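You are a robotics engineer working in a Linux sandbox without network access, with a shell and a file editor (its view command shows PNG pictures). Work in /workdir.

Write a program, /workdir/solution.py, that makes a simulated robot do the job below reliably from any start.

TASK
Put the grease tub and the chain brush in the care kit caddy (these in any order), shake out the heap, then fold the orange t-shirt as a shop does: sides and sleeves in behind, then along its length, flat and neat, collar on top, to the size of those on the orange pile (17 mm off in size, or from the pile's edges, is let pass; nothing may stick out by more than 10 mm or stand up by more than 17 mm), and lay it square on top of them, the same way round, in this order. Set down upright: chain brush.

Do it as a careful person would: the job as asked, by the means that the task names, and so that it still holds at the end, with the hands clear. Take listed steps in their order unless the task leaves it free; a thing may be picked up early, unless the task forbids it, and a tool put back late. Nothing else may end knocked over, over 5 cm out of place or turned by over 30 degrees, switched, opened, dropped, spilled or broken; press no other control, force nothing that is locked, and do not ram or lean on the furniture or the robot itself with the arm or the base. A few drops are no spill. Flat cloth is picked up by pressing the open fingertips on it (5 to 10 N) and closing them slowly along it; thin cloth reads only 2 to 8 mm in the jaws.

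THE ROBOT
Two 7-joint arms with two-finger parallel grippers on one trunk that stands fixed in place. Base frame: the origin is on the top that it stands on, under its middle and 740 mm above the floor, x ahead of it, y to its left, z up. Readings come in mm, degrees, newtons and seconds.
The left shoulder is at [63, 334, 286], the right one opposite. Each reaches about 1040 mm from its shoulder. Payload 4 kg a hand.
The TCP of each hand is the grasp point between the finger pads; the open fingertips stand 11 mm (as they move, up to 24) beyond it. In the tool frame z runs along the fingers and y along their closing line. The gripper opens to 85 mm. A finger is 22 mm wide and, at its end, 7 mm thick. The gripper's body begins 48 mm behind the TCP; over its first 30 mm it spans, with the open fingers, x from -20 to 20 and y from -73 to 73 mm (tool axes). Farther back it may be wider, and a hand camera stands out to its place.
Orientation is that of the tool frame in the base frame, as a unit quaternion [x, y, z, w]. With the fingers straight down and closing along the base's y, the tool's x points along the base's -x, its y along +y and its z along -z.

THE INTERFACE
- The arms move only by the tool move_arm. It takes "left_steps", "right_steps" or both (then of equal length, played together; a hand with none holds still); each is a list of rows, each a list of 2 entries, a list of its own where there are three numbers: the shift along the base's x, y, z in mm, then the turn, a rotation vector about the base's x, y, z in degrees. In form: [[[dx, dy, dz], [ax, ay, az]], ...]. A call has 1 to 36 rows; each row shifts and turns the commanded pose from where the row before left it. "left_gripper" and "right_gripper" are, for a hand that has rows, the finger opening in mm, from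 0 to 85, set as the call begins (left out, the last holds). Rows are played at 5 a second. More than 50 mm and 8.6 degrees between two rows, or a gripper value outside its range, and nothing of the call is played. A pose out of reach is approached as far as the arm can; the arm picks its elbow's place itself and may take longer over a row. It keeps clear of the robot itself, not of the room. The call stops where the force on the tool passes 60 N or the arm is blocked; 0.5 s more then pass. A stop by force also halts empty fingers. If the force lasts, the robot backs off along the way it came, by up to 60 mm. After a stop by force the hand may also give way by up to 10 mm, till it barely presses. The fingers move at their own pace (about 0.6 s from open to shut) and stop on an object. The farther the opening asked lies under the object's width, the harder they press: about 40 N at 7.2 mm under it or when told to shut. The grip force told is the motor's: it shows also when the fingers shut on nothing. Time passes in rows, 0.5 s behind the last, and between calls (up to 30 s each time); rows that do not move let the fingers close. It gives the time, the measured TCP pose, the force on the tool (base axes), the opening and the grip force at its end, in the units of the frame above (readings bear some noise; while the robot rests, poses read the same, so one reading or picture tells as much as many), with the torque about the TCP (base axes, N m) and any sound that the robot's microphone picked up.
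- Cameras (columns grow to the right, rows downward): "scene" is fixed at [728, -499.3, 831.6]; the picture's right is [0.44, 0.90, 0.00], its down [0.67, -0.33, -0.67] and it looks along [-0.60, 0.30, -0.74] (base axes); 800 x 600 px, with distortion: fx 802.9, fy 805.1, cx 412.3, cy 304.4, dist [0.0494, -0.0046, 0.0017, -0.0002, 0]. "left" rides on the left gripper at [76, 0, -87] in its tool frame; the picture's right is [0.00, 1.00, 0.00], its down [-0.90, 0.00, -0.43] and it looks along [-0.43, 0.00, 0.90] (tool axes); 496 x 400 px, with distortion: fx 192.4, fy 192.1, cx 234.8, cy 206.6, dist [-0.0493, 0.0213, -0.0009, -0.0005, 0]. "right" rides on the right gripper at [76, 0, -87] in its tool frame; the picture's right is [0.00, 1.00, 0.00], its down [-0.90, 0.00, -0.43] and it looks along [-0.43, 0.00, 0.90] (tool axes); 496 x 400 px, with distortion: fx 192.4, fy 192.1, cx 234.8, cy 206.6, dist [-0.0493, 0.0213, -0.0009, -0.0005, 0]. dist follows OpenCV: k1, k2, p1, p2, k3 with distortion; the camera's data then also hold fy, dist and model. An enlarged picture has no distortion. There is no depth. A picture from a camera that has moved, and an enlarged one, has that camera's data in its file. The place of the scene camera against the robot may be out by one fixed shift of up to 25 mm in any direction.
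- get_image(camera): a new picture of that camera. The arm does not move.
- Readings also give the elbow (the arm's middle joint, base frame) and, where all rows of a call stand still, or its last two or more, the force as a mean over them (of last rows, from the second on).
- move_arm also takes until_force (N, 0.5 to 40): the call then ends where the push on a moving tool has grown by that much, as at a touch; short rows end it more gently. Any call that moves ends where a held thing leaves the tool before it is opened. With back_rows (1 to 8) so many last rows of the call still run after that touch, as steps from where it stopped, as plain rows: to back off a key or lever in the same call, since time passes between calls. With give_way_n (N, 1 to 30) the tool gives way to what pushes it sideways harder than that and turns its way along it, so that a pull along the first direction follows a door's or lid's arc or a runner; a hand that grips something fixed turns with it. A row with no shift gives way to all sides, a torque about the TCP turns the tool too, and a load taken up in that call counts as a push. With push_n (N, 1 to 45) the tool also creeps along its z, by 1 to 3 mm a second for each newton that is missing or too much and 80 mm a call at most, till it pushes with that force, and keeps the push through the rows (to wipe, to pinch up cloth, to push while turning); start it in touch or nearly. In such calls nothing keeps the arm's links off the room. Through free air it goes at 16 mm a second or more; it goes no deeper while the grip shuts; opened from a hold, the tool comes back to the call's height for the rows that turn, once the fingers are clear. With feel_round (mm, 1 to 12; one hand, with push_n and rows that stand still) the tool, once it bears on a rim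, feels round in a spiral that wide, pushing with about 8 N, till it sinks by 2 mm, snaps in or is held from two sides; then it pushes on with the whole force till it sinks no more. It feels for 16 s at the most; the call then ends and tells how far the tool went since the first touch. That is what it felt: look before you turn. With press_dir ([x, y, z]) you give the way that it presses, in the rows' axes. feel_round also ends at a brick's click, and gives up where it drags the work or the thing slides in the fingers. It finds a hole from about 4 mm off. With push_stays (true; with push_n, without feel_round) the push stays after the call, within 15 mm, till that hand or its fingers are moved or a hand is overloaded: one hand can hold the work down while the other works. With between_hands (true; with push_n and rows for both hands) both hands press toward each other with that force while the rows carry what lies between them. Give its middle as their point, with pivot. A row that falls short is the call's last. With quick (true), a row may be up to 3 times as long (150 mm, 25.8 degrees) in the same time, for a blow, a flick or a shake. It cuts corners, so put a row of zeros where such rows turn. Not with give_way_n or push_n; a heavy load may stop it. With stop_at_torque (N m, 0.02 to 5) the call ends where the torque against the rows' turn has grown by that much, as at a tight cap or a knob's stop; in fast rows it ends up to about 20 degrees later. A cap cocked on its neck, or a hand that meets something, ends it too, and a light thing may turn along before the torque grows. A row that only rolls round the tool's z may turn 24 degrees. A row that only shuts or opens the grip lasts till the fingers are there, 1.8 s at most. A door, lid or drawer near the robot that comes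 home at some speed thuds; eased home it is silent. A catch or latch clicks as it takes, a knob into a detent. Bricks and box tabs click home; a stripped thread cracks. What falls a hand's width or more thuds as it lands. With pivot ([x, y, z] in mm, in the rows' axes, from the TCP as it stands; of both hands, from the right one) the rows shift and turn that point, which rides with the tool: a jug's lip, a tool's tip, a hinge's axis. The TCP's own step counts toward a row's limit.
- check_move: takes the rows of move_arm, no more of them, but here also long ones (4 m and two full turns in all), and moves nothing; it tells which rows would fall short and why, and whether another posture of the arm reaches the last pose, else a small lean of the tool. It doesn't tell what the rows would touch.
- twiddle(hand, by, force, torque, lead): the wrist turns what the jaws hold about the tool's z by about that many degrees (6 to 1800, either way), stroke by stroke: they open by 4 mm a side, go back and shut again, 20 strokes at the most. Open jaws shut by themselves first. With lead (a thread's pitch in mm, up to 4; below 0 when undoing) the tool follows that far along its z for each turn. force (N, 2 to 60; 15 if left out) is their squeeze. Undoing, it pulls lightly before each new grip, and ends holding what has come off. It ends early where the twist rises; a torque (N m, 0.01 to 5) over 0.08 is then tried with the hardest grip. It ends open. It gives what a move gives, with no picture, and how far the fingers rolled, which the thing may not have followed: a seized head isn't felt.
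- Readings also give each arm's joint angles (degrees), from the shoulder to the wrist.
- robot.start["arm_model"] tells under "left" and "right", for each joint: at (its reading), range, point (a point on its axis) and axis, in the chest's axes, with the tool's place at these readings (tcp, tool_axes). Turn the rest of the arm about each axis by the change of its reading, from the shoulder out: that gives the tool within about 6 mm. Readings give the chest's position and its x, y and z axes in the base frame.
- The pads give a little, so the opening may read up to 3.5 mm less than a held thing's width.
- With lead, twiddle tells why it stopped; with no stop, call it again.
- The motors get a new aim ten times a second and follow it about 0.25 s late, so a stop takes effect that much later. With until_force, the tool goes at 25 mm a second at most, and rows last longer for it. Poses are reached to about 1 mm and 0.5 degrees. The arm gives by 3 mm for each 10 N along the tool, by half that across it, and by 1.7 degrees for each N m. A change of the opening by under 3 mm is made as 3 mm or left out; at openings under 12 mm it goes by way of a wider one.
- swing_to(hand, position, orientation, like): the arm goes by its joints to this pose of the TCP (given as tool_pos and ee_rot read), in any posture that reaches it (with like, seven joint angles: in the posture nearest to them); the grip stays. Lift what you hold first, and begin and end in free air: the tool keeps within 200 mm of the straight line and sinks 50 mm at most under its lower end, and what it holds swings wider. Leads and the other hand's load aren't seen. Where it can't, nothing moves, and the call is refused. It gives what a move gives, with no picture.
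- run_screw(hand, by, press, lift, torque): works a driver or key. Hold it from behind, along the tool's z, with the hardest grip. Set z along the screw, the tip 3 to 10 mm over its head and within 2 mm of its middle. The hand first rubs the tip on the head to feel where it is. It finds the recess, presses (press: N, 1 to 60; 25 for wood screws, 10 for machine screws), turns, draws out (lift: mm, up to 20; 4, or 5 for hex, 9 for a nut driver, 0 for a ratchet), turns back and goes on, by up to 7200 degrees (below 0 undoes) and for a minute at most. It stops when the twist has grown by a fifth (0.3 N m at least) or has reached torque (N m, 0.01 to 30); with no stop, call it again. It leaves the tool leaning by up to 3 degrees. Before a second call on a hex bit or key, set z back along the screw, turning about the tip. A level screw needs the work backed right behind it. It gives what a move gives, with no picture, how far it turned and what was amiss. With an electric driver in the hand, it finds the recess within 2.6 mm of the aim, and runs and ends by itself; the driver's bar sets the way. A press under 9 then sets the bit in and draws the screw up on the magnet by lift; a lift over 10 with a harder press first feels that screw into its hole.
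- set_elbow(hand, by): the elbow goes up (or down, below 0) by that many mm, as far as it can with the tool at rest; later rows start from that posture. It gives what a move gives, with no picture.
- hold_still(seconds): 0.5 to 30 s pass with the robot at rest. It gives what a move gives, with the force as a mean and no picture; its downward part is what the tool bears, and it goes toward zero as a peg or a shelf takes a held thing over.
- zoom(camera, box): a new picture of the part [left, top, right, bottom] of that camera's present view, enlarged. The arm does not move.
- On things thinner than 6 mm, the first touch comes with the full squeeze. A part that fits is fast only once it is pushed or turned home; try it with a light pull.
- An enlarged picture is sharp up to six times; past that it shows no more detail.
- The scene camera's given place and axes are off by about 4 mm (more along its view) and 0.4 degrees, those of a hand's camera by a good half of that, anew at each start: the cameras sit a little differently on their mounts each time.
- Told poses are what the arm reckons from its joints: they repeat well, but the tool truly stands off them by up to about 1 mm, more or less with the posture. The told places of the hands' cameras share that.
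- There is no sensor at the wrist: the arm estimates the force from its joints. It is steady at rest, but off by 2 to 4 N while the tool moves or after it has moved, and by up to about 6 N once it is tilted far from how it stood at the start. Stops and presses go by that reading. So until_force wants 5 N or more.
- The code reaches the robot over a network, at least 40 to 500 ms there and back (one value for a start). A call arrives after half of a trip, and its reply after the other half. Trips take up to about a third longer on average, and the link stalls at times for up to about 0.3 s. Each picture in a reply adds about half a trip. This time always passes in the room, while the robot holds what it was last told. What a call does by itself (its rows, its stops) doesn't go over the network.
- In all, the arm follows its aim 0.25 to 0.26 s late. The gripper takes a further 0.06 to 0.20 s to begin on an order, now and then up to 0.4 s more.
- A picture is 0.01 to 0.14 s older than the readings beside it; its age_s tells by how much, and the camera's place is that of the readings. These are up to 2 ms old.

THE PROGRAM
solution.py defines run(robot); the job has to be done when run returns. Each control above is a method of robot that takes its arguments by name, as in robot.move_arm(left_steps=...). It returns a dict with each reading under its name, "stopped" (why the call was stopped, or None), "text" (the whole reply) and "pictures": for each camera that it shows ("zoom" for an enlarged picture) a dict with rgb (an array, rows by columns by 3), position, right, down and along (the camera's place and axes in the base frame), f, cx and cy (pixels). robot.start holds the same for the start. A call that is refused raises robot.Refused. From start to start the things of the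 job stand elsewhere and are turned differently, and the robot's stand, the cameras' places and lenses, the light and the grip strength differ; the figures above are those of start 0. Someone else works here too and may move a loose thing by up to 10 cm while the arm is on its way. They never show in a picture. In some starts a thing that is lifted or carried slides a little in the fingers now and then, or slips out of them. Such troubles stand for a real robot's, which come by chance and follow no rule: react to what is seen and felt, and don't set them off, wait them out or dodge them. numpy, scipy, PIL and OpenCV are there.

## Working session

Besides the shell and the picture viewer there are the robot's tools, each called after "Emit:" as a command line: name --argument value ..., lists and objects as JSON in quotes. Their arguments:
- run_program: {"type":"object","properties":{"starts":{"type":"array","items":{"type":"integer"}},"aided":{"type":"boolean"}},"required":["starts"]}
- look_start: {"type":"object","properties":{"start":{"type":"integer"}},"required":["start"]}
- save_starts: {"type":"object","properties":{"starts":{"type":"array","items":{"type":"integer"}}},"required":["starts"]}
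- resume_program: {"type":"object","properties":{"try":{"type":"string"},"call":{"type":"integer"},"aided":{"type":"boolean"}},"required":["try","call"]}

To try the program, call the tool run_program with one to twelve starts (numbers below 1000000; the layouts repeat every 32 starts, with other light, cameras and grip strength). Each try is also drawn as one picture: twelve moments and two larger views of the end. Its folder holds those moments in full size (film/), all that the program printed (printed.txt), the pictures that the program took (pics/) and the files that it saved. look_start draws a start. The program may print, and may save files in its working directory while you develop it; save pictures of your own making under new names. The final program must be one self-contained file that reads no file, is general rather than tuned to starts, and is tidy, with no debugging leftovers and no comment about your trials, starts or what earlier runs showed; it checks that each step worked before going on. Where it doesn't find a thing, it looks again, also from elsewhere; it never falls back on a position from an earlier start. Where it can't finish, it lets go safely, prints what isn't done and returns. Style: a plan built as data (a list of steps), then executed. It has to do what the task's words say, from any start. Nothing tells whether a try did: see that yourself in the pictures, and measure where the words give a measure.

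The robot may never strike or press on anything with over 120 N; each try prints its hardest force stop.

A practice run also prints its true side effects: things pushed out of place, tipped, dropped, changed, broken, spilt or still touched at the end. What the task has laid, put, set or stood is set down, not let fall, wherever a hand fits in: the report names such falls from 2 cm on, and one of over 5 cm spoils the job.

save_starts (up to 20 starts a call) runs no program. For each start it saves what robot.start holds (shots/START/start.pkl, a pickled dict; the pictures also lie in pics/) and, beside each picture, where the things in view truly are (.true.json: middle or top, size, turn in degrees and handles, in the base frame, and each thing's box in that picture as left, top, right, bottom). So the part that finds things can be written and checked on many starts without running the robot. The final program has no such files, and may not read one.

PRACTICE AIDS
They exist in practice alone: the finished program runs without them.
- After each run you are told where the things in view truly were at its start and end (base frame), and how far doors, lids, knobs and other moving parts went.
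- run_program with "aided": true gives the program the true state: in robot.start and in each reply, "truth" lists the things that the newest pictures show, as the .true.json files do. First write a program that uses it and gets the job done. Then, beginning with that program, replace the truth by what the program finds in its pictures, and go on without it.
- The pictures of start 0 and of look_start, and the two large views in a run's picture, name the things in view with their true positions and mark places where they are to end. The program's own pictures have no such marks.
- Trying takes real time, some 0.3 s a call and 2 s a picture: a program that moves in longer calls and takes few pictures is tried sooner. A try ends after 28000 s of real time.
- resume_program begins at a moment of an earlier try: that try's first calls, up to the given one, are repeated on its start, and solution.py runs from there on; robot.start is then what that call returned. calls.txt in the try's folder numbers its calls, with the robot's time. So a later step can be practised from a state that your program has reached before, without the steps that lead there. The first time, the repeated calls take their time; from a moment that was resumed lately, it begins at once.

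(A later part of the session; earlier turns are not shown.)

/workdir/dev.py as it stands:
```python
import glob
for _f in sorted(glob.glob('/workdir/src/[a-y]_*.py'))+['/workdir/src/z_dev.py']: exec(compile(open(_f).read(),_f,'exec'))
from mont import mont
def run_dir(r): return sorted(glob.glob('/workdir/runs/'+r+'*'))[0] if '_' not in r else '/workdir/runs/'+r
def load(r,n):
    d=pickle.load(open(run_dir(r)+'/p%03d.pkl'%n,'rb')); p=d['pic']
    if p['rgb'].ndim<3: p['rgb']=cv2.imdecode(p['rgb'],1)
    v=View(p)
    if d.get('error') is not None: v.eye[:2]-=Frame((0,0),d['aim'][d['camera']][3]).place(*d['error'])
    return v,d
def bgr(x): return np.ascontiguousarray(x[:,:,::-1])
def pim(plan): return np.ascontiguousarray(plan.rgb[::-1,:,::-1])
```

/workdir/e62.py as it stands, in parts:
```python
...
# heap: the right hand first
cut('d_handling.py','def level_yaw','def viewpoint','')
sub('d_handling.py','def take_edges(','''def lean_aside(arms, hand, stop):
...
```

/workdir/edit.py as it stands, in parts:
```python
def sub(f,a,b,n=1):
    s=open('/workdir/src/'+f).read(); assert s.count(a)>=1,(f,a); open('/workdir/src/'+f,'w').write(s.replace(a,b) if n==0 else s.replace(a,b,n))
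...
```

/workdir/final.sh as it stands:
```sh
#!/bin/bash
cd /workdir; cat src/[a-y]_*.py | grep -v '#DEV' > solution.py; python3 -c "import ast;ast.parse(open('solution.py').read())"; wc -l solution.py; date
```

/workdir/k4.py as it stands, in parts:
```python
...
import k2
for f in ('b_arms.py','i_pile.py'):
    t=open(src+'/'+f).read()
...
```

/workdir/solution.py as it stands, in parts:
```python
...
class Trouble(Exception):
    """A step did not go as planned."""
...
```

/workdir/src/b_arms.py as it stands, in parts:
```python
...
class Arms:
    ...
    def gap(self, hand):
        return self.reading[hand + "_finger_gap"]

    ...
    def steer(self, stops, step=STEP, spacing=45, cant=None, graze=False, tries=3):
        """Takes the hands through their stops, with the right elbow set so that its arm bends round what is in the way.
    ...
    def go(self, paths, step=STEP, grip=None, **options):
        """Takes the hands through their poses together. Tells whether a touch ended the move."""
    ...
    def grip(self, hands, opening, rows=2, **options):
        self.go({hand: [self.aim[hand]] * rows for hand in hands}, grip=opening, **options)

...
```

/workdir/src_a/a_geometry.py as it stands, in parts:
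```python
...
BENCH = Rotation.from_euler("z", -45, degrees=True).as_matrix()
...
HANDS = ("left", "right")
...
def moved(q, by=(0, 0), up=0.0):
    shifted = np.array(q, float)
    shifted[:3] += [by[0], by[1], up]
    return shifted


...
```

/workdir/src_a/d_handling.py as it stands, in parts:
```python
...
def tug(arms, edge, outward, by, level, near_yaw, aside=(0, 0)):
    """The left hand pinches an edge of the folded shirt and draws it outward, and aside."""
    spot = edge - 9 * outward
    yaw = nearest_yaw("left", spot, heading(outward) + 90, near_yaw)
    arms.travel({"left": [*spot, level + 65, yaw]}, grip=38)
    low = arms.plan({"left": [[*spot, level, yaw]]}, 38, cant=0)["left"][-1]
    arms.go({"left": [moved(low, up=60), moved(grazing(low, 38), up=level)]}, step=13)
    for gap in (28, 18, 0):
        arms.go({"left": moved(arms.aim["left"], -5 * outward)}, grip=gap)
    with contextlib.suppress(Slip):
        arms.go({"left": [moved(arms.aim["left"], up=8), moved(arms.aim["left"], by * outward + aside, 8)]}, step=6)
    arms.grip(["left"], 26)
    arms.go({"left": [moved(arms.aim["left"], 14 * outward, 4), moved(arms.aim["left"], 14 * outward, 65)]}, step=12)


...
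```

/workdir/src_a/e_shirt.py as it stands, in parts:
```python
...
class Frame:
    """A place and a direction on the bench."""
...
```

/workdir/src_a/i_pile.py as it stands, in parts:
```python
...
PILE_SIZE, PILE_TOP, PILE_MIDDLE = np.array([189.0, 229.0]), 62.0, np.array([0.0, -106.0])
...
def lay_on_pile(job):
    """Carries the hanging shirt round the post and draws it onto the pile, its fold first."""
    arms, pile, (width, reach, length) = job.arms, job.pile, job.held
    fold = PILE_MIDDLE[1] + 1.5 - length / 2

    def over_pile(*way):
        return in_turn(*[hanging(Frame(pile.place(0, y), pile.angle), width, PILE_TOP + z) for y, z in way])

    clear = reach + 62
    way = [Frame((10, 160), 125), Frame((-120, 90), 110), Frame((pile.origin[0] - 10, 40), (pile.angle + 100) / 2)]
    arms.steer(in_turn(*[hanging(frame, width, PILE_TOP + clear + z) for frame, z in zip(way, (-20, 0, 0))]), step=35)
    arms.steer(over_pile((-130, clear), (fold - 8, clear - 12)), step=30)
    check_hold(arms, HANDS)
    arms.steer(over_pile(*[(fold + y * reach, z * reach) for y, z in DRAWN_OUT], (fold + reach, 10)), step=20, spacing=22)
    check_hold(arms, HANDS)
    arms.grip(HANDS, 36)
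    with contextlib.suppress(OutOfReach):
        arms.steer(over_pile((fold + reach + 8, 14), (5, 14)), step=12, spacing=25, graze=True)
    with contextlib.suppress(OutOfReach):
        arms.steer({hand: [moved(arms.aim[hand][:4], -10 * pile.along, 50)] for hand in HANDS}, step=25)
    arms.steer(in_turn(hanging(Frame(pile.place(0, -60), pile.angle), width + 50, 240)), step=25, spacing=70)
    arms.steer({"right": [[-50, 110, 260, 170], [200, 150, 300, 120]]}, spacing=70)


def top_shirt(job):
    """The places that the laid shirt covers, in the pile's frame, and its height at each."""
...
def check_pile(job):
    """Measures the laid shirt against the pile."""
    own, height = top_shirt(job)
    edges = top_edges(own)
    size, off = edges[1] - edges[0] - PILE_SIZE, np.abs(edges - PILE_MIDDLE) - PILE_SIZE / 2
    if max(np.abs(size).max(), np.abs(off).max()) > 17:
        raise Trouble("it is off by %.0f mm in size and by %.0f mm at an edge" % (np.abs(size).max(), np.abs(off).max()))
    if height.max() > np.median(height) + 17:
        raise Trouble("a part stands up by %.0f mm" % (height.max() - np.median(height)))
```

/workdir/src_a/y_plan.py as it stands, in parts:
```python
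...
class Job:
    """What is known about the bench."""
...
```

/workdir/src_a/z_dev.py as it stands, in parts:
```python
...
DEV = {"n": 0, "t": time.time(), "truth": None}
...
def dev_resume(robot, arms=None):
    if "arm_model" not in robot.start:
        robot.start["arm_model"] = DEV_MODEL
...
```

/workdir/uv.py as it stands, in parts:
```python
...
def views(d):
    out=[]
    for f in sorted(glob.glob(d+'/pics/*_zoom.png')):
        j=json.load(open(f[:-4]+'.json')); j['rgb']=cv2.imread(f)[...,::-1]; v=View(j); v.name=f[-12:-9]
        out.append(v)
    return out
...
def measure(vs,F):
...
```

```bash
cd /workdir; python3 - <<'E'
from edit import *
sub('i_pile.py','''    arms.grip(HANDS, 36)
    with contextlib.suppress(OutOfReach):
        arms.steer(over_pile((fold + reach + 8, 14), (5, 14)), step=12, spacing=25, graze=True)
''','''    stroke = over_pile((fold + reach + 8, 14), (5, 14))
    stroke["left"] = [moved(stop, up=np.clip(2 * (arms.gap("left") - 5.5), 0, 8)) for stop in stroke["left"]]
    arms.grip(HANDS, 36)
    with contextlib.suppress(OutOfReach):
        arms.steer(stroke, step=12, spacing=25, graze=True)
''')
sub('i_pile.py','''    """Carries the hanging shirt round the post and draws it onto the pile, its fold first."""''','''    """Carries the hanging shirt round the post, draws it onto the pile, its fold first, and strokes its shoulders out.
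    The upright left hand strokes the higher the thicker its pinch is, so that it does not drag the shirt along."""''')
sub('d_handling.py','''        arms.go({"left": [moved(arms.aim["left"], up=8), moved(arms.aim["left"], by * outward + aside, 8)]}, step=6)''','''        arms.go({"left": [moved(arms.aim["left"], up=11), moved(arms.aim["left"], by * outward + aside, 11)]}, step=6)''')
E
cat > ex43.py <<'E'


def run(robot):
    dev_resume(robot)
    job = Job(robot)
    job.pile = Frame((-301.27, 70.79), 91.3); job.held = (141.2, 151.6, 224.7)
    job.arms.camera_error["left"] += [0.67, 0.9]
    job.arms.opening = {h: 0 for h in HANDS}
    for h in HANDS: job.arms.aim[h][2] = 320
    DEV["calls"] = 184
    lay_on_pile(job)
    top_shirt(job)
E
grep -n "tug(" src/*.py | cut -c1-150; ./build.sh ex43.py
```

```text
src/d_handling.py:98:def tug(arms, edge, outward, by, level, near_yaw, aside=(0, 0)):
src/i_pile.py:50:        tug(job.arms, fold, -job.shirt.along, min(56 - room, 35), 0, -100)
src/i_pile.py:251:            tug(arms, pile.place(x, fold_at(own, x)), -pile.along, by, PILE_TOP + 5, -190, np.clip(-aside, -25, 25) * pile.across)
src/i_pile.py:256:                tug(arms, edge, pile.along, min(to_collar + 6, 24), PILE_TOP + 5, -190)
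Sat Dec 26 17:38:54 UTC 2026
```

Emit:
resume_program --try "067_start121" --call 184

```text
start 121: the program ran to its end; ended at 422 s after 33 calls; force stops 0; side effects: none; picture: runs/070_start121/film.png
truly, at the start (base frame, mm): grease tub middle [275.0, -300.0, 19.0], turned -50.0 degrees; care kit caddy top [304.0, -471.0, 4.0], turned -45.0 degrees; chain brush middle [226.0, -348.0, 18.0], turned -34.0 degrees; orange t-shirt middle [346.0, 0.0, 22.0], its own corners (two of the hem, then the upper outer ends) [[290.0, 4.0, 3.0], [352.0, 3.0, 2.0], [344.0, -70.0, 1.0], [363.0, 122.0, 2.0]], the middle of its top edge [403.0, 9.0, 2.0], 22% lying open; care kit caddy middle [335.0, -440.0, 11.0], turned -45.0 degrees; oil bottle middle [320.0, -250.0, 44.0], turned -45.0 degrees; wash bottle middle [364.0, -206.0, 49.0], turned -45.0 degrees; yellow polishing cloth middle [517.0, -225.0, 16.0], its own corners [[541.0, -240.0, 1.0], [476.0, -301.0, 1.0], [583.0, -285.0, 48.0], [618.0, -147.0, 1.0]], 27% lying open; bottle cap middle [178.0, -392.0, 10.0], turned -45.0 degrees; bottle cap middle [144.0, -426.0, 10.0], turned -45.0 degrees
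truly, at the end (base frame, mm): grease tub middle [355.0, -464.0, 23.0], turned -50.0 degrees; care kit caddy top [304.0, -471.0, 4.0], turned -45.0 degrees; chain brush middle [266.0, -471.0, 22.0], turned -35.0 degrees; orange t-shirt middle [-247.0, 191.0, 75.0], its own corners (two of the hem, then the upper outer ends) [[-218.0, 257.0, 68.0], [-155.0, 236.0, 69.0], [-247.0, 232.0, 75.0], [-199.0, 193.0, 74.0]], the middle of its top edge [-165.0, 268.0, 73.0], 27% lying open; folded orange t-shirt middle [-238.0, 185.0, 52.0], turned -45.0 degrees; folded orange t-shirt middle [-228.0, 193.0, 31.0], turned -44.0 degrees; folded orange t-shirt middle [-236.0, 190.0, 10.0], turned -46.0 degrees; wash bottle middle [364.0, -206.0, 49.0], turned -45.0 degrees; oil bottle middle [320.0, -250.0, 44.0], turned -45.0 degrees
```

```bash
cd /workdir; ./final.sh > /dev/null; grep -v " pic " runs/070_start121/log.txt | cut -c1-170 | tail -26; python3 - <<'E'
from uv import *
vs=views('runs/070_start121')[-3:]
im,txt=measure(vs,Frame((BENCH.T@[-238,185,0])[:2],90)); print(txt)
vs=views('runs/069_start121')[-3:]
im2,txt=measure(vs,Frame((BENCH.T@[-237,187,0])[:2],89)); print(txt)
cv2.imwrite('v/a.png',cv2.resize(np.hstack([im2,im]),None,fx=1.6,fy=1.6))
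E
```

```text
#195 r  2 r 16 t383.7 [-91, 101, 275, 197, -26, -15] e1.0 F [0, -2, -2] gap 7.1  sw-46 q 33 39 -75 90 13 63 48 
#196 elbow left by 6 sw -16 -> -3 want 0 [136. -11.  -6. 118.  -2.  73.  67.] 386.1 [-0.3 -0.7 -0.6  0.1 -0.4 -0.1]  []
#197 l  8 r 27 t388.4 [-382, 33, 275, -174, 0, 0] e0.8 F [1, 1, 0] gap 8.4  sw1 q 146 2 -27 106 1 71 45 
#197 r  8 r 27 t388.4 [-242, 47, 275, 186, -26, -15] e1.4 F [0, 0, -2] gap 7.1  sw-41 q 61 40 -62 79 13 60 25 
#198 elbow right by -16 sw -41 -> -50 want -48 [ 59.  45. -71.  79.  22.  62.  19.] 390.2 [ 0.1  0.5 -0.9  0.2  0.1  0.1]  []
#199 l 12 r 24 t393.2 [-366, -156, 263, -179, 0, 0] e1.1 F [2, 1, 1] gap 8.4  sw9 q 144 24 -19 81 8 76 59 
#199 r 12 r 24 t393.2 [-226, -152, 263, 182, -15, -26] e0.9 F [0, -2, 0] gap 7.1  sw-44 q 71 40 -70 88 13 60 0 
#200 l 16 r 30 t398.3 [-370, 3, 74, -179, 0, -1] e2.4 F [3, -3, 6] gap 8.7  sw7 q 155 23 -16 125 12 31 42 
#200 r 16 r 30 t398.3 [-230, 6, 74, 182, -22, -22] e2.2 F [1, -3, 4] gap 7.1  sw-50 q 63 60 -60 93 30 42 13 
#201 l  2 r 12 t400.6 [-370, 2, 76, -178, 0, -1] e4.4 F [1, 0, 0] gap 35.6  sw7 q 155 23 -16 125 13 31 41 
#201 r  2 r 12 t400.6 [-231, 6, 75, 182, -22, -22] e3.5 F [4, -1, -1] gap 36.3  sw-51 q 62 60 -61 93 29 42 13 
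#202 l  8 r 12 t403.3 [-373, 76, 78, -178, 0, 0] e3.0 F [1, -2, 0] gap 35.6  sw6 q 161 17 -18 135 12 28 33 
#202 r  8 r 12 t403.3 [-229, 79, 83, 181, -26, -15] e3.2 F [1, -1, -2] gap 36.3  sw-49 q 58 59 -60 91 32 40 17 
#203 l  4 r  6 t404.9 [-371, 65, 130, -178, 0, 0] e1.3 F [1, 0, -1] gap 35.6  sw5 q 155 10 -23 129 6 40 40 
#203 r  4 r  6 t404.9 [-231, 68, 134, 181, -26, -15] e0.8 F [0, 0, -3] gap 36.3  sw-49 q 58 54 -63 90 29 44 16 
#204 l  6 r  4 t407.7 [-396, 8, 239, -178, 0, 0] e1.0 F [0, 0, -1] gap 35.6  sw4 q 150 8 -24 107 3 65 47 
#204 r  6 r  4 t407.7 [-204, 12, 240, 181, -16, -9] e0.7 F [1, -2, -3] gap 36.3  sw-40 q 65 38 -65 85 24 63 7 
#205 elbow right by -19 sw -41 -> -50 want -48 [ 63.  44. -74.  85.  34.  67.   0.] 409.5 [ 0.3 -0.4 -0.   0.1  0.1  0.1]  []
#206 r  6 r  2 t411.4 [-49, 110, 260, 170, 0, 0] e0.8 F [3, 0, -4] gap 36.3  sw-40 q 52 35 -69 85 32 81 3 
#207 elbow right by -19 sw -40 -> -51 want -48 [ 50.  41. -79.  85.  40.  87.  -3.] 412.7 [-0.2 -0.1 -0.3  0.3 -0.   0.1]  []
#208 r  8 r  2 t414.9 [200, 150, 301, 120, 0, 0] e0.6 F [0, -2, -2] gap 36.3  sw-38 q -2 27 -88 95 27 83 -13 
#209 l  8 r  1 t417.2 [-277, -4, 300, -120, 0, -1] e0.8 F [-1, 0, -1] gap 59.5  sw0 q 136 -1 -14 105 0 76 13 
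#212 l  2 r  1 t418.7 [-337, 32, 298, -120, 0, 0] e1.0 F [1, 1, 0] gap 59.5  sw-1 q 141 -2 -23 106 0 76 0 
#215 l  4 r  1 t421.3 [-218, -40, 300, -120, 0, 0] e1.8 F [1, 0, -1] gap 59.5  sw0 q 127 1 -13 101 0 76 24 
PILE 2
edges [[-83.0, -205.0], [104.0, 5.0]] high 36.0
x  -84..104 ( -88..105) y  -95(-101)..112 len 213 top 36 med 27
x  -78..114 ( -83..125) y  -70( -87)..140 len 227 top 37 med 24
```

View /workdir/v/a.png

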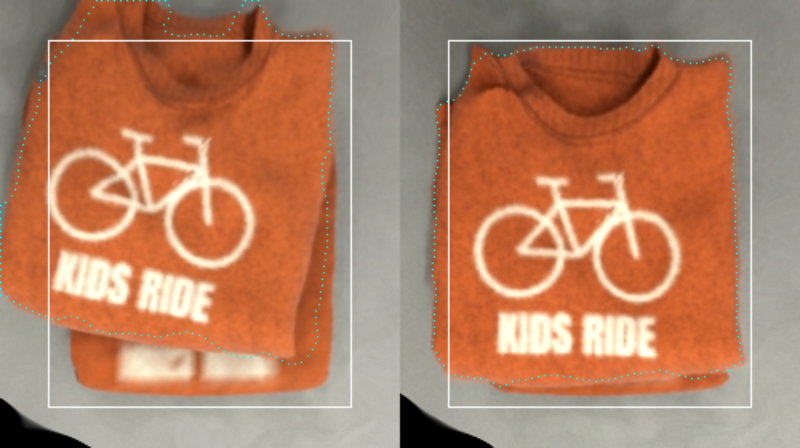

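```bash
cd /workdir; python3 - <<'E'
from edit import *
sub('i_pile.py','''    if height.max() > np.median(height) + 17:
        raise Trouble("a part stands up''','''    over = np.max(np.percentile(np.abs(own - PILE_MIDDLE), 99.8, axis=0) - PILE_SIZE / 2)
    if over > 14:
        raise Trouble("a corner sticks out by %.0f mm" % over)
    if height.max() > np.median(height) + 17:
        raise Trouble("a part stands up''')
E
timeout 200 bash -c './build.sh ex31r.py; python3 replay.py 062_start33 2>&1 | tail -5; grep -c Traceback /tmp/rp/log.txt'; ./final.sh; python3 unused.py; diff runs/067_start112/solution.py solution.py
```

```text
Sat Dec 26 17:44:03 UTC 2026
Could not get the shirt square and flat on the pile: it is off by 24 mm in size and by 38 mm at an edge.
Could not get the shirt square and flat on the pile: it is off by 24 mm in size and by 38 mm at an edge.
Could not get the shirt square and flat on the pile: it is off by 24 mm in size and by 38 mm at an edge.
Not done: get the shirt square and flat on the pile.
0
1831 solution.py
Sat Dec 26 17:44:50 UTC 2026
unused run
long lines []
[]
259a260
> HALFWAY = np.array([np.argmin(norm((lean + LEANS[:, None]) / 2 - LEANS), 1) for lean in LEANS])
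345c346,347
<         """The cheapest sequence of leans along a path, and of the swivels that are open to each pose."""
---
>         """The cheapest sequence of leans along a path, and of the swivels that are open to each pose.
>         Where the elbow is steered, room is short: there, what lies between two leans counts too."""
349,353c351,356
<         option, leans = np.divmod(np.arange(swivels.shape[1] * len(LEANS)), len(LEANS))
<         leans, angles = LEANS[leans], swivels[0, option]
<         change = effort(norm(leans[:, None] - leans), angles[:, None] - angles).astype(np.float32)
<         total, choices = effort(norm(leans - self.aim[hand][4:]), angles - self.swivel(hand)), []
<         plays = (-SWIVEL_PLAY, SWIVEL_PLAY) if swivels.shape[1] > 1 else (0,)
---
>         option, index = np.divmod(np.arange(swivels.shape[1] * len(LEANS)), len(LEANS))
>         leans, angles, halfway = LEANS[index], swivels[0, option], option[:, None] * len(LEANS) + HALFWAY[index][:, index]
>         jumps, steered = norm(leans[:, None] - leans), swivels.shape[1] > 1
>         change = (effort(jumps, angles[:, None] - angles) + 0.3 * steered * np.maximum(jumps - 16, 0) ** 2).astype(np.float32)
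>         total, choices, before = effort(norm(leans - self.aim[hand][4:]), angles - self.swivel(hand)), [], None
>         plays = (-SWIVEL_PLAY, SWIVEL_PLAY) if steered else (0,)
357,358d359
<             if cant is not None and i == len(poses) - 1:
<                 cost += 3 * np.abs(leans @ left_of(toward(q[3])) - cant) + 0.5 * norm(leans)
360a362,363
>                 if steered:
>                     ways += np.maximum((before + cost)[halfway] - 2 * np.maximum(before, cost[:, None]), 0)
363c366,368
<             total = total + cost
---
>             total, before = total + cost, cost
>         if cant is not None:
>             total += 3 * np.abs(leans @ left_of(toward(poses[-1, 3])) - cant) + 0.5 * norm(leans)
477c482
<                 raise Trouble(reply["stopped"])
---
>                 raise (OutOfReach if "near the other arm" in reply["stopped"] else Trouble)(reply["stopped"])
760c765
<         arms.go({"left": [moved(arms.aim["left"], up=8), moved(arms.aim["left"], by * outward + aside, 8)]}, step=6)
---
>         arms.go({"left": [moved(arms.aim["left"], up=11), moved(arms.aim["left"], by * outward + aside, 11)]}, step=6)
1610c1615,1616
<     """Carries the hanging shirt round the post and draws it onto the pile, its fold first."""
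---
>     """Carries the hanging shirt round the post, draws it onto the pile, its fold first, and strokes its shoulders out.
>     The upright left hand strokes the higher the thicker its pinch is, so that it does not drag the shirt along."""
1623a1630,1631
>     stroke = over_pile((fold + reach + 8, 14), (5, 14))
>     stroke["left"] = [moved(stop, up=np.clip(2 * (arms.gap("left") - 5.5), 0, 8)) for stop in stroke["left"]]
1626c1634
<         arms.steer(over_pile((fold + reach + 8, 14), (5, 14)), step=12, spacing=25, graze=True)
---
>         arms.steer(stroke, step=12, spacing=25, graze=True)
1737a1746,1748
>     over = np.max(np.percentile(np.abs(own - PILE_MIDDLE), 99.8, axis=0) - PILE_SIZE / 2)
>     if over > 14:
>         raise Trouble("a corner sticks out by %.0f mm" % over)
```

Emit:
run_program --starts '[155,124,125,126,127,128,129,130,131,132,133,134]'

```text
start 155: the program ran to its end; ended at 520 s after 306 calls; force stops 0; side effects: none; picture: runs/071_start155/film.png
truly, at the start (base frame, mm): grease tub middle [351.0, -361.0, 19.0], turned -44.0 degrees; care kit caddy top [374.0, -542.0, 4.0], turned -45.0 degrees; chain brush middle [298.0, -421.0, 18.0], turned -69.0 degrees; orange t-shirt middle [409.0, -80.0, 22.0], its own corners (two of the hem, then the upper outer ends) [[354.0, -74.0, 3.0], [416.0, -78.0, 2.0], [405.0, -150.0, 1.0], [431.0, 41.0, 1.0]], the middle of its top edge [467.0, -74.0, 2.0], 22% lying open; care kit caddy middle [405.0, -511.0, 11.0], turned -45.0 degrees; oil bottle middle [391.0, -320.0, 44.0], turned -45.0 degrees; wash bottle middle [435.0, -276.0, 49.0], turned -45.0 degrees; bottle cap middle [248.0, -463.0, 10.0], turned -45.0 degrees; yellow polishing cloth middle [588.0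, -296.0, 16.0], its own corners [[612.0, -311.0, 1.0], [546.0, -372.0, 1.0], [654.0, -356.0, 48.0], [689.0, -218.0, 1.0]], 27% lying open; bottle cap middle [214.0, -497.0, 10.0], turned -45.0 degrees
truly, at the end (base frame, mm): grease tub middle [423.0, -532.0, 23.0], turned -44.0 degrees; care kit caddy top [374.0, -542.0, 4.0], turned -45.0 degrees; chain brush middle [337.0, -540.0, 22.0], turned -70.0 degrees; orange t-shirt middle [-164.0, 99.0, 75.0], its own corners (two of the hem, then the upper outer ends) [[-136.0, 162.0, 76.0], [-91.0, 121.0, 70.0], [-176.0, 140.0, 78.0], [-133.0, 137.0, 82.0]], the middle of its top edge [-66.0, 160.0, 64.0], 26% lying open; folded orange t-shirt middle [-151.0, 99.0, 52.0], turned -49.0 degrees; folded orange t-shirt middle [-140.0, 103.0, 31.0], turned -48.0 degrees; folded orange t-shirt middle [-147.0, 101.0, 10.0], turned -50.0 degrees; wash bottle middle [435.0, -276.0, 49.0], turned -45.0 degrees; oil bottle middle [391.0, -320.0, 44.0], turned -45.0 degrees
Done: the tub and the brush are in the caddy, and the folded shirt lies on the pile.

start 124: the program ran to its end; ended at 668 s after 306 calls; force stops 0; side effects: none; picture: runs/071_start124/film.png
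truly, at the start (base frame, mm): grease tub middle [277.0, -297.0, 19.0], turned -163.0 degrees; care kit caddy top [304.0, -471.0, 4.0], turned -45.0 degrees; chain brush middle [228.0, -352.0, 18.0], turned 147.0 degrees; orange t-shirt middle [379.0, -30.0, 22.0], its own corners (two of the hem, then the upper outer ends) [[326.0, -14.0, 3.0], [386.0, -28.0, 2.0], [362.0, -98.0, 1.0], [423.0, 85.0, 2.0]], the middle of its top edge [437.0, -34.0, 2.0], 22% lying open; care kit caddy middle [335.0, -440.0, 11.0], turned -45.0 degrees; oil bottle middle [320.0, -250.0, 44.0], turned -45.0 degrees; wash bottle middle [364.0, -206.0, 49.0], turned -45.0 degrees; bottle cap middle [178.0, -392.0, 10.0], turned -45.0 degrees; bottle cap middle [144.0, -426.0, 10.0], turned -45.0 degrees; yellow polishing cloth middle [517.0, -225.0, 16.0], its own corners [[541.0, -240.0, 1.0], [476.0, -301.0, 1.0], [583.0, -285.0, 48.0], [618.0, -147.0, 1.0]], 27% lying open
truly, at the end (base frame, mm): grease tub middle [355.0, -461.0, 23.0], turned -164.0 degrees; care kit caddy top [304.0, -471.0, 4.0], turned -45.0 degrees; chain brush middle [269.0, -467.0, 22.0], turned 145.0 degrees; orange t-shirt middle [-244.0, 176.0, 75.0], its own corners (two of the hem, then the upper outer ends) [[-205.0, 235.0, 71.0], [-176.0, 205.0, 73.0], [-246.0, 227.0, 74.0], [-201.0, 175.0, 76.0]], the middle of its top edge [-140.0, 232.0, 64.0], 27% lying open; folded orange t-shirt middle [-227.0, 180.0, 52.0], turned -57.0 degrees; folded orange t-shirt middle [-213.0, 178.0, 31.0], turned -56.0 degrees; folded orange t-shirt middle [-223.0, 181.0, 10.0], turned -59.0 degrees; wash bottle middle [364.0, -206.0, 49.0], turned -45.0 degrees; oil bottle middle [320.0, -250.0, 44.0], turned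 -45.0 degrees
Done: the tub and the brush are in the caddy, and the folded shirt lies on the pile.

start 125: the program ran to its end; ended at 468 s after 253 calls; force stops 0; side effects: none; picture: runs/071_start125/film.png
truly, at the start (base frame, mm): grease tub middle [285.0, -303.0, 19.0], turned -41.0 degrees; care kit caddy top [304.0, -471.0, 4.0], turned -45.0 degrees; chain brush middle [206.0, -336.0, 18.0], turned -121.0 degrees; orange t-shirt middle [354.0, 29.0, 22.0], its own corners (two of the hem, then the upper outer ends) [[303.0, 51.0, 3.0], [361.0, 30.0, 2.0], [329.0, -37.0, 1.0], [411.0, 138.0, 2.0]], the middle of its top edge [411.0, 18.0, 2.0], 22% lying open; wash bottle middle [364.0, -206.0, 49.0], turned -45.0 degrees; care kit caddy middle [335.0, -440.0, 11.0], turned -45.0 degrees; oil bottle middle [320.0, -250.0, 44.0], turned -45.0 degrees; bottle cap middle [178.0, -392.0, 10.0], turned -45.0 degrees; yellow polishing cloth middle [517.0, -225.0, 16.0], its own corners [[541.0, -240.0, 1.0], [476.0, -301.0, 1.0], [583.0, -285.0, 48.0], [618.0, -147.0, 1.0]], 27% lying open; bottle cap middle [144.0, -426.0, 10.0], turned -45.0 degrees
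truly, at the end (base frame, mm): grease tub middle [357.0, -464.0, 23.0], turned -41.0 degrees; care kit caddy top [304.0, -471.0, 4.0], turned -45.0 degrees; chain brush middle [271.0, -471.0, 22.0], turned -121.0 degrees; orange t-shirt middle [-232.0, 141.0, 74.0], its own corners (two of the hem, then the upper outer ends) [[-180.0, 204.0, 68.0], [-152.0, 165.0, 71.0], [-255.0, 169.0, 73.0], [-183.0, 125.0, 77.0]], the middle of its top edge [-121.0, 192.0, 64.0], 28% lying open; folded orange t-shirt middle [-218.0, 146.0, 52.0], turned -57.0 degrees; folded orange t-shirt middle [-204.0, 145.0, 31.0], turned -56.0 degrees; folded orange t-shirt middle [-214.0, 147.0, 10.0], turned -59.0 degrees; wash bottle middle [364.0, -206.0, 49.0], turned -45.0 degrees; oil bottle middle [320.0, -250.0, 44.0], turned -45.0 degrees
Done: the tub and the brush are in the caddy, and the folded shirt lies on the pile.

start 126: the program ran to its end; ended at 595 s after 322 calls; force stops 0; side effects: none; picture: runs/071_start126/film.png
truly, at the start (base frame, mm): grease tub middle [273.0, -294.0, 19.0], turned -81.0 degrees; care kit caddy top [304.0, -471.0, 4.0], turned -45.0 degrees; chain brush middle [205.0, -340.0, 18.0], turned -41.0 degrees; orange t-shirt middle [306.0, 16.0, 22.0], its own corners (two of the hem, then the upper outer ends) [[262.0, 49.0, 3.0], [314.0, 15.0, 2.0], [268.0, -43.0, 1.0], [386.0, 109.0, 2.0]], the middle of its top edge [359.0, -8.0, 2.0], 22% lying open; care kit caddy middle [335.0, -440.0, 11.0], turned -45.0 degrees; wash bottle middle [364.0, -206.0, 49.0], turned -45.0 degrees; bottle cap middle [178.0, -392.0, 10.0], turned -45.0 degrees; oil bottle middle [320.0, -250.0, 44.0], turned -45.0 degrees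; yellow polishing cloth middle [517.0, -225.0, 16.0], its own corners [[541.0, -240.0, 1.0], [476.0, -301.0, 1.0], [583.0, -285.0, 48.0], [618.0, -147.0, 1.0]], 27% lying open; bottle cap middle [144.0, -426.0, 10.0], turned -45.0 degrees
truly, at the end (base frame, mm): grease tub middle [355.0, -462.0, 23.0], turned -80.0 degrees; care kit caddy top [304.0, -471.0, 4.0], turned -45.0 degrees; chain brush middle [271.0, -469.0, 22.0], turned -43.0 degrees; orange t-shirt middle [-214.0, 162.0, 75.0], its own corners (two of the hem, then the upper outer ends) [[-208.0, 231.0, 67.0], [-150.0, 208.0, 77.0], [-236.0, 211.0, 80.0], [-176.0, 142.0, 83.0]], the middle of its top edge [-160.0, 268.0, 64.0], 27% lying open; folded orange t-shirt middle [-208.0, 177.0, 52.0], turned -26.0 degrees; folded orange t-shirt middle [-201.0, 185.0, 31.0], turned -25.0 degrees; folded orange t-shirt middle [-210.0, 183.0, 10.0], turned -28.0 degrees; wash bottle middle [364.0, -206.0, 49.0], turned -45.0 degrees; oil bottle middle [320.0, -250.0, 44.0], turned -45.0 degrees
Could not put the chain brush in the caddy: the chain brush is not in the jaws.
Done: the tub and the brush are in the caddy, and the folded shirt lies on the pile.

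start 127: the program ran to its end; ended at 652 s after 349 calls; force stops 0; side effects: none; picture: runs/071_start127/film.png
truly, at the start (base frame, mm): grease tub middle [291.0, -299.0, 19.0], turned -44.0 degrees; care kit caddy top [304.0, -471.0, 4.0], turned -45.0 degrees; chain brush middle [235.0, -352.0, 18.0], turned -38.0 degrees; orange t-shirt middle [319.0, -14.0, 22.0], its own corners (two of the hem, then the upper outer ends) [[270.0, 13.0, 3.0], [326.0, -14.0, 2.0], [288.0, -77.0, 1.0], [385.0, 90.0, 1.0]], the middle of its top edge [374.0, -30.0, 2.0], 22% lying open; care kit caddy middle [334.0, -441.0, 11.0], turned -45.0 degrees; wash bottle middle [364.0, -206.0, 49.0], turned -45.0 degrees; oil bottle middle [320.0, -250.0, 44.0], turned -45.0 degrees; yellow polishing cloth middle [517.0, -226.0, 16.0], its own corners [[541.0, -240.0, 1.0], [475.0, -301.0, 1.0], [583.0, -285.0, 48.0], [618.0, -148.0, 1.0]], 27% lying open; bottle cap middle [177.0, -392.0, 10.0], turned -45.0 degrees; bottle cap middle [144.0, -426.0, 10.0], turned -45.0 degrees
truly, at the end (base frame, mm): grease tub middle [360.0, -466.0, 23.0], turned -46.0 degrees; care kit caddy top [304.0, -471.0, 4.0], turned -45.0 degrees; chain brush middle [276.0, -468.0, 22.0], turned -38.0 degrees; orange t-shirt middle [-226.0, 198.0, 74.0], its own corners (two of the hem, then the upper outer ends) [[-181.0, 256.0, 69.0], [-151.0, 212.0, 78.0], [-249.0, 212.0, 68.0], [-179.0, 171.0, 80.0]], the middle of its top edge [-132.0, 258.0, 65.0], 26% lying open; folded orange t-shirt middle [-208.0, 206.0, 52.0], turned -54.0 degrees; folded orange t-shirt middle [-195.0, 206.0, 31.0], turned -53.0 degrees; folded orange t-shirt middle [-203.0, 206.0,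 10.0], turned -56.0 degrees; wash bottle middle [364.0, -206.0, 49.0], turned -45.0 degrees; oil bottle middle [320.0, -250.0, 44.0], turned -45.0 degrees
Done: the tub and the brush are in the caddy, and the folded shirt lies on the pile.

start 128: the program ran to its end; ended at 565 s after 304 calls; force stops 0; side effects: none; picture: runs/071_start128/film.png
truly, at the start (base frame, mm): grease tub middle [244.0, -254.0, 19.0], turned -53.0 degrees; care kit caddy top [268.0, -436.0, 4.0], turned -45.0 degrees; chain brush middle [182.0, -317.0, 18.0], turned -50.0 degrees; orange t-shirt middle [267.0, 55.0, 22.0], its own corners (two of the hem, then the upper outer ends) [[224.0, 89.0, 3.0], [275.0, 54.0, 2.0], [227.0, -3.0, 1.0], [350.0, 146.0, 2.0]], the middle of its top edge [320.0, 30.0, 2.0], 22% lying open; care kit caddy middle [299.0, -405.0, 11.0], turned -45.0 degrees; oil bottle middle [285.0, -214.0, 44.0], turned -45.0 degrees; wash bottle middle [329.0, -170.0, 49.0], turned -45.0 degrees; yellow polishing cloth middle [482.0, -190.0, 16.0], its own corners [[506.0, -205.0, 1.0], [440.0, -266.0, 1.0], [548.0, -249.0, 48.0], [583.0, -112.0, 1.0]], 27% lying open; bottle cap middle [142.0, -357.0, 10.0], turned -45.0 degrees; bottle cap middle [108.0, -391.0, 10.0], turned -45.0 degrees
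truly, at the end (base frame, mm): grease tub middle [320.0, -428.0, 23.0], turned -52.0 degrees; care kit caddy top [268.0, -436.0, 4.0], turned -45.0 degrees; chain brush middle [232.0, -434.0, 22.0], turned -50.0 degrees; orange t-shirt middle [-245.0, 291.0, 75.0], its own corners (two of the hem, then the upper outer ends) [[-201.0, 339.0, 73.0], [-162.0, 294.0, 72.0], [-231.0, 332.0, 77.0], [-200.0, 274.0, 78.0]], the middle of its top edge [-149.0, 348.0, 64.0], 27% lying open; folded orange t-shirt middle [-240.0, 292.0, 52.0], turned -61.0 degrees; folded orange t-shirt middle [-228.0, 292.0, 31.0], turned -60.0 degrees; folded orange t-shirt middle [-238.0, 295.0, 10.0], turned -63.0 degrees; wash bottle middle [329.0, -170.0, 49.0], turned -45.0 degrees; oil bottle middle [285.0, -214.0, 44.0], turned -45.0 degrees; yellow polishing cloth middle [482.0, -190.0, 16.0], its own corners [[506.0, -205.0, 1.0], [440.0, -266.0, 1.0], [548.0, -249.0, 48.0], [583.0, -112.0, 1.0]], 27% lying open
Done: the tub and the brush are in the caddy, and the folded shirt lies on the pile.

start 129: the program ran to its end; ended at 487 s after 277 calls; force stops 0; side effects: none; picture: runs/071_start129/film.png
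truly, at the start (base frame, mm): grease tub middle [354.0, -359.0, 19.0], turned -55.0 degrees; care kit caddy top [375.0, -542.0, 4.0], turned -45.0 degrees; chain brush middle [296.0, -424.0, 18.0], turned -60.0 degrees; orange t-shirt middle [402.0, -88.0, 22.0], its own corners (two of the hem, then the upper outer ends) [[354.0, -59.0, 3.0], [409.0, -89.0, 2.0], [368.0, -150.0, 1.0], [473.0, 12.0, 2.0]], the middle of its top edge [457.0, -107.0, 2.0], 22% lying open; care kit caddy middle [405.0, -511.0, 11.0], turned -45.0 degrees; oil bottle middle [391.0, -320.0, 44.0], turned -45.0 degrees; bottle cap middle [248.0, -463.0, 10.0], turned -45.0 degrees; wash bottle middle [435.0, -276.0, 49.0], turned -45.0 degrees; bottle cap middle [214.0, -497.0, 10.0], turned -45.0 degrees; yellow polishing cloth middle [588.0, -296.0, 16.0], its own corners [[612.0, -311.0, 1.0], [546.0, -372.0, 1.0], [654.0, -355.0, 48.0], [689.0, -218.0, 1.0]], 27% lying open
truly, at the end (base frame, mm): grease tub middle [421.0, -533.0, 23.0], turned -55.0 degrees; care kit caddy top [375.0, -542.0, 4.0], turned -45.0 degrees; chain brush middle [339.0, -538.0, 22.0], turned -61.0 degrees; orange t-shirt middle [-199.0, 78.0, 74.0], its own corners (two of the hem, then the upper outer ends) [[-150.0, 139.0, 75.0], [-112.0, 102.0, 71.0], [-206.0, 98.0, 70.0], [-175.0, 52.0, 74.0]], the middle of its top edge [-100.0, 137.0, 64.0], 27% lying open; folded orange t-shirt middle [-183.0, 82.0, 52.0], turned -52.0 degrees; folded orange t-shirt middle [-171.0, 83.0, 31.0], turned -51.0 degrees; folded orange t-shirt middle [-178.0, 82.0, 10.0], turned -54.0 degrees; wash bottle middle [435.0, -276.0, 49.0], turned -45.0 degrees; oil bottle middle [391.0, -320.0, 44.0], turned -45.0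 degrees
Could not put the chain brush in the caddy: the chain brush is not in the caddy.
Done: the tub and the brush are in the caddy, and the folded shirt lies on the pile.

start 130: the program ran to its end; ended at 545 s after 305 calls; force stops 0; side effects: none; picture: runs/071_start130/film.png
truly, at the start (base frame, mm): grease tub middle [289.0, -304.0, 19.0], turned -46.0 degrees; care kit caddy top [304.0, -471.0, 4.0], turned -45.0 degrees; chain brush middle [212.0, -334.0, 18.0], turned -53.0 degrees; orange t-shirt middle [325.0, 12.0, 22.0], its own corners (two of the hem, then the upper outer ends) [[270.0, 20.0, 3.0], [331.0, 15.0, 2.0], [319.0, -58.0, 1.0], [350.0, 133.0, 2.0]], the middle of its top edge [382.0, 17.0, 2.0], 22% lying open; wash bottle middle [364.0, -206.0, 49.0], turned -45.0 degrees; oil bottle middle [320.0, -250.0, 44.0], turned -45.0 degrees; yellow polishing cloth middle [517.0, -226.0, 16.0], its own corners [[541.0, -240.0, 1.0], [475.0, -301.0, 1.0], [583.0, -285.0, 48.0], [618.0, -148.0, 1.0]], 27% lying open; care kit caddy middle [334.0, -441.0, 11.0], turned -45.0 degrees; bottle cap middle [177.0, -392.0, 10.0], turned -45.0 degrees
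truly, at the end (base frame, mm): grease tub middle [358.0, -464.0, 23.0], turned -46.0 degrees; care kit caddy top [304.0, -471.0, 4.0], turned -45.0 degrees; chain brush middle [270.0, -469.0, 22.0], turned -52.0 degrees; orange t-shirt middle [-164.0, 199.0, 75.0], its own corners (two of the hem, then the upper outer ends) [[-103.0, 255.0, 68.0], [-82.0, 205.0, 71.0], [-174.0, 226.0, 68.0], [-120.0, 189.0, 80.0]], the middle of its top edge [-62.0, 246.0, 64.0], 27% lying open; folded orange t-shirt middle [-156.0, 198.0, 52.0], turned -69.0 degrees; folded orange t-shirt middle [-148.0, 201.0, 31.0], turned -68.0 degrees; folded orange t-shirt middle [-158.0, 205.0, 10.0], turned -71.0 degrees; wash bottle middle [364.0, -206.0, 49.0], turned -45.0 degrees; oil bottle middle [320.0, -250.0, 44.0], turned -45.0 degrees
Could not put the chain brush in the caddy: the chain brush is not in the jaws.
Done: the tub and the brush are in the caddy, and the folded shirt lies on the pile.

start 131: the program ran to its end; ended at 229 s after 112 calls; force stops 0; side effects: none; picture: runs/071_start131/film.png
truly, at the start (base frame, mm): grease tub middle [246.0, -273.0, 19.0], turned -40.0 degrees; care kit caddy top [268.0, -436.0, 4.0], turned -45.0 degrees; chain brush middle [191.0, -322.0, 18.0], turned -43.0 degrees; orange t-shirt middle [372.0, 0.0, 22.0], its own corners (two of the hem, then the upper outer ends) [[321.0, 22.0, 3.0], [379.0, 1.0, 2.0], [347.0, -66.0, 1.0], [429.0, 109.0, 2.0]], the middle of its top edge [429.0, -11.0, 2.0], 22% lying open; wash bottle middle [329.0, -170.0, 49.0], turned -45.0 degrees; yellow polishing cloth middle [482.0, -190.0, 16.0], its own corners [[506.0, -205.0, 1.0], [440.0, -266.0, 1.0], [548.0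, -249.0, 48.0], [583.0, -112.0, 1.0]], 27% lying open; care kit caddy middle [299.0, -405.0, 11.0], turned -45.0 degrees; oil bottle middle [285.0, -214.0, 44.0], turned -45.0 degrees
truly, at the end (base frame, mm): grease tub middle [316.0, -426.0, 23.0], turned -40.0 degrees; care kit caddy top [268.0, -436.0, 4.0], turned -45.0 degrees; chain brush middle [191.0, -322.0, 18.0], turned -43.0 degrees; orange t-shirt middle [372.0, 0.0, 22.0], its own corners (two of the hem, then the upper outer ends) [[321.0, 22.0, 3.0], [379.0, 1.0, 2.0], [347.0, -66.0, 1.0], [429.0, 109.0, 2.0]], the middle of its top edge [429.0, -11.0, 2.0], 22% lying open; oil bottle middle [285.0, -214.0, 44.0], turned -45.0 degrees; wash bottle middle [329.0, -170.0, 49.0], turned -45.0 degrees; care kit caddy middle [299.0, -405.0, 11.0], turned -45.0 degrees; bottle cap middle [142.0, -357.0, 10.0], turned -45.0 degrees; bottle cap middle [108.0, -391.0, 10.0], turned -45.0 degrees; yellow polishing cloth middle [482.0, -190.0, 16.0], its own corners [[506.0, -205.0, 1.0], [440.0, -266.0, 1.0], [548.0, -249.0, 48.0], [583.0, -112.0, 1.0]], 27% lying open; folded orange t-shirt middle [-214.0, 232.0, 52.0], turned -45.0 degrees; folded orange t-shirt middle [-204.0, 240.0, 31.0], turned -44.0 degrees
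Could not put the chain brush in the caddy: the chain brush does not stay in place.
Could not put the chain brush in the caddy: the chain brush does not stay in place.
Could not put the chain brush in the caddy: the chain brush does not stay in place.
Not done: put the chain brush in the caddy; leave the chain brush upright; open the heap; shake the shirt by its sleeves; shake the shirt by its hem; lay the shirt face down; stretch the sleeves; fold the first side in; fold the second side in; fold the shirt along its length; find the pile; make room at the shirt's shoulders; lift the folded shirt; lay the shirt on the pile; pat the shirt flat; smooth the collar; draw the shirt square; pat down what still stands up; get the shirt square and flat on the pile.

start 132: the program ran to its end; ended at 527 s after 286 calls; force stops 0; side effects: none; picture: runs/071_start132/film.png
truly, at the start (base frame, mm): grease tub middle [284.0, -301.0, 19.0], turned -38.0 degrees; care kit caddy top [304.0, -471.0, 4.0], turned -45.0 degrees; chain brush middle [210.0, -347.0, 18.0], turned -47.0 degrees; orange t-shirt middle [338.0, 0.0, 22.0], its own corners (two of the hem, then the upper outer ends) [[293.0, 32.0, 3.0], [346.0, 0.0, 2.0], [302.0, -59.0, 1.0], [416.0, 97.0, 2.0]], the middle of its top edge [392.0, -21.0, 2.0], 22% lying open; yellow polishing cloth middle [517.0, -225.0, 16.0], its own corners [[541.0, -240.0, 1.0], [476.0, -301.0, 1.0], [583.0, -285.0, 48.0], [618.0, -147.0, 1.0]], 27% lying open; wash bottle middle [364.0, -206.0, 49.0], turned -45.0 degrees; care kit caddy middle [335.0, -440.0, 11.0], turned -45.0 degrees; oil bottle middle [320.0, -250.0, 44.0], turned -45.0 degrees; bottle cap middle [178.0, -392.0, 10.0], turned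 -45.0 degrees; bottle cap middle [144.0, -426.0, 10.0], turned -45.0 degrees
truly, at the end (base frame, mm): grease tub middle [358.0, -465.0, 23.0], turned -38.0 degrees; care kit caddy top [304.0, -471.0, 4.0], turned -45.0 degrees; chain brush middle [270.0, -473.0, 22.0], turned -48.0 degrees; orange t-shirt middle [-246.0, 113.0, 74.0], its own corners (two of the hem, then the upper outer ends) [[-206.0, 189.0, 72.0], [-167.0, 136.0, 73.0], [-261.0, 140.0, 69.0], [-210.0, 112.0, 86.0]], the middle of its top edge [-165.0, 193.0, 64.0], 28% lying open; folded orange t-shirt middle [-232.0, 122.0, 52.0], turned -42.0 degrees; folded orange t-shirt middle [-224.0, 132.0, 31.0], turned -41.0 degrees; folded orange t-shirt middle [-230.0, 129.0, 10.0], turned -44.0 degrees; wash bottle middle [364.0, -206.0, 49.0], turned -45.0 degrees; oil bottle middle [320.0, -250.0, 44.0], turned -45.0 degrees
Could not put the chain brush in the caddy: the chain brush is not in the jaws.
Done: the tub and the brush are in the caddy, and the folded shirt lies on the pile.

start 133: the program ran to its end; ended at 635 s after 343 calls; force stops 0; side effects: none; picture: runs/071_start133/film.png
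truly, at the start (base frame, mm): grease tub middle [275.0, -295.0, 19.0], turned -45.0 degrees; care kit caddy top [304.0, -471.0, 4.0], turned -45.0 degrees; chain brush middle [236.0, -365.0, 18.0], turned -43.0 degrees; orange t-shirt middle [350.0, 29.0, 22.0], its own corners (two of the hem, then the upper outer ends) [[310.0, 68.0, 3.0], [357.0, 27.0, 2.0], [304.0, -24.0, 1.0], [442.0, 111.0, 1.0]], the middle of its top edge [400.0, -1.0, 2.0], 22% lying open; care kit caddy middle [335.0, -440.0, 11.0], turned -45.0 degrees; wash bottle middle [364.0, -206.0, 49.0], turned -45.0 degrees; oil bottle middle [320.0, -250.0, 44.0], turned -45.0 degrees; yellow polishing cloth middle [517.0, -225.0, 16.0], its own corners [[541.0, -240.0, 1.0], [476.0, -301.0, 1.0], [583.0, -285.0, 48.0], [618.0, -147.0, 1.0]], 27% lying open; bottle cap middle [178.0, -392.0, 10.0], turned -45.0 degrees; bottle cap middle [144.0, -426.0, 10.0], turned -45.0 degrees
truly, at the end (base frame, mm): grease tub middle [352.0, -466.0, 23.0], turned -45.0 degrees; care kit caddy top [304.0, -471.0, 4.0], turned -45.0 degrees; chain brush middle [269.0, -473.0, 22.0], turned -42.0 degrees; orange t-shirt middle [-209.0, 103.0, 76.0], its own corners (two of the hem, then the upper outer ends) [[-186.0, 183.0, 68.0], [-124.0, 141.0, 78.0], [-234.0, 142.0, 73.0], [-170.0, 85.0, 81.0]], the middle of its top edge [-120.0, 167.0, 65.0], 26% lying open; folded orange t-shirt middle [-210.0, 103.0, 52.0], turned -45.0 degrees; folded orange t-shirt middle [-200.0, 112.0, 31.0], turned -43.0 degrees; folded orange t-shirt middle [-209.0, 108.0, 10.0], turned -46.0 degrees; wash bottle middle [364.0, -206.0, 49.0], turned -45.0 degrees; oil bottle middle [320.0, -250.0, 44.0], turned -45.0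 degrees
Could not get the shirt square and flat on the pile: it is off by 23 mm in size and by 14 mm at an edge.
Done: the tub and the brush are in the caddy, and the folded shirt lies on the pile.

start 134: the program ran to its end; ended at 684 s after 396 calls; force stops 0; side effects: none; picture: runs/071_start134/film.png
truly, at the start (base frame, mm): grease tub middle [278.0, -289.0, 19.0], turned -22.0 degrees; care kit caddy top [304.0, -471.0, 4.0], turned -45.0 degrees; chain brush middle [235.0, -355.0, 18.0], turned -61.0 degrees; orange t-shirt middle [308.0, -2.0, 22.0], its own corners (two of the hem, then the upper outer ends) [[259.0, 24.0, 3.0], [315.0, -2.0, 2.0], [279.0, -66.0, 1.0], [373.0, 103.0, 2.0]], the middle of its top edge [364.0, -17.0, 2.0], 22% lying open; care kit caddy middle [334.0, -441.0, 11.0], turned -45.0 degrees; wash bottle middle [364.0, -206.0, 49.0], turned -45.0 degrees; yellow polishing cloth middle [517.0, -226.0, 16.0], its own corners [[541.0, -240.0, 1.0], [475.0, -301.0, 1.0], [583.0, -285.0, 48.0], [618.0, -148.0, 1.0]], 27% lying open; oil bottle middle [320.0, -250.0, 44.0], turned -45.0 degrees; bottle cap middle [177.0, -392.0, 10.0], turned -45.0 degrees; bottle cap middle [144.0, -426.0, 10.0], turned -45.0 degrees
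truly, at the end (base frame, mm): grease tub middle [353.0, -462.0, 23.0], turned -22.0 degrees; care kit caddy top [304.0, -471.0, 4.0], turned -45.0 degrees; chain brush middle [271.0, -468.0, 22.0], turned -61.0 degrees; orange t-shirt middle [-171.0, 217.0, 74.0], its own corners (two of the hem, then the upper outer ends) [[-146.0, 284.0, 70.0], [-112.0, 284.0, 74.0], [-196.0, 275.0, 74.0], [-129.0, 202.0, 75.0]], the middle of its top edge [-88.0, 300.0, 64.0], 26% lying open; folded orange t-shirt middle [-160.0, 225.0, 52.0], turned -34.0 degrees; folded orange t-shirt middle [-156.0, 237.0, 31.0], turned -33.0 degrees; folded orange t-shirt middle [-163.0, 235.0, 10.0], turned -36.0 degrees; wash bottle middle [364.0, -206.0, 49.0], turned -45.0 degrees; oil bottle middle [320.0, -250.0, 44.0], turned -45.0 degrees
Could not fold the second side in: the cloth's edge could not be pinched.
Could not get the shirt square and flat on the pile: it is off by 20 mm in size and by 18 mm at an edge.
Could not get the shirt square and flat on the pile: it is off by 18 mm in size and by 16 mm at an edge.
Could not get the shirt square and flat on the pile: it is off by 18 mm in size and by 16 mm at an edge.
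Not done: get the shirt square and flat on the pile.
```

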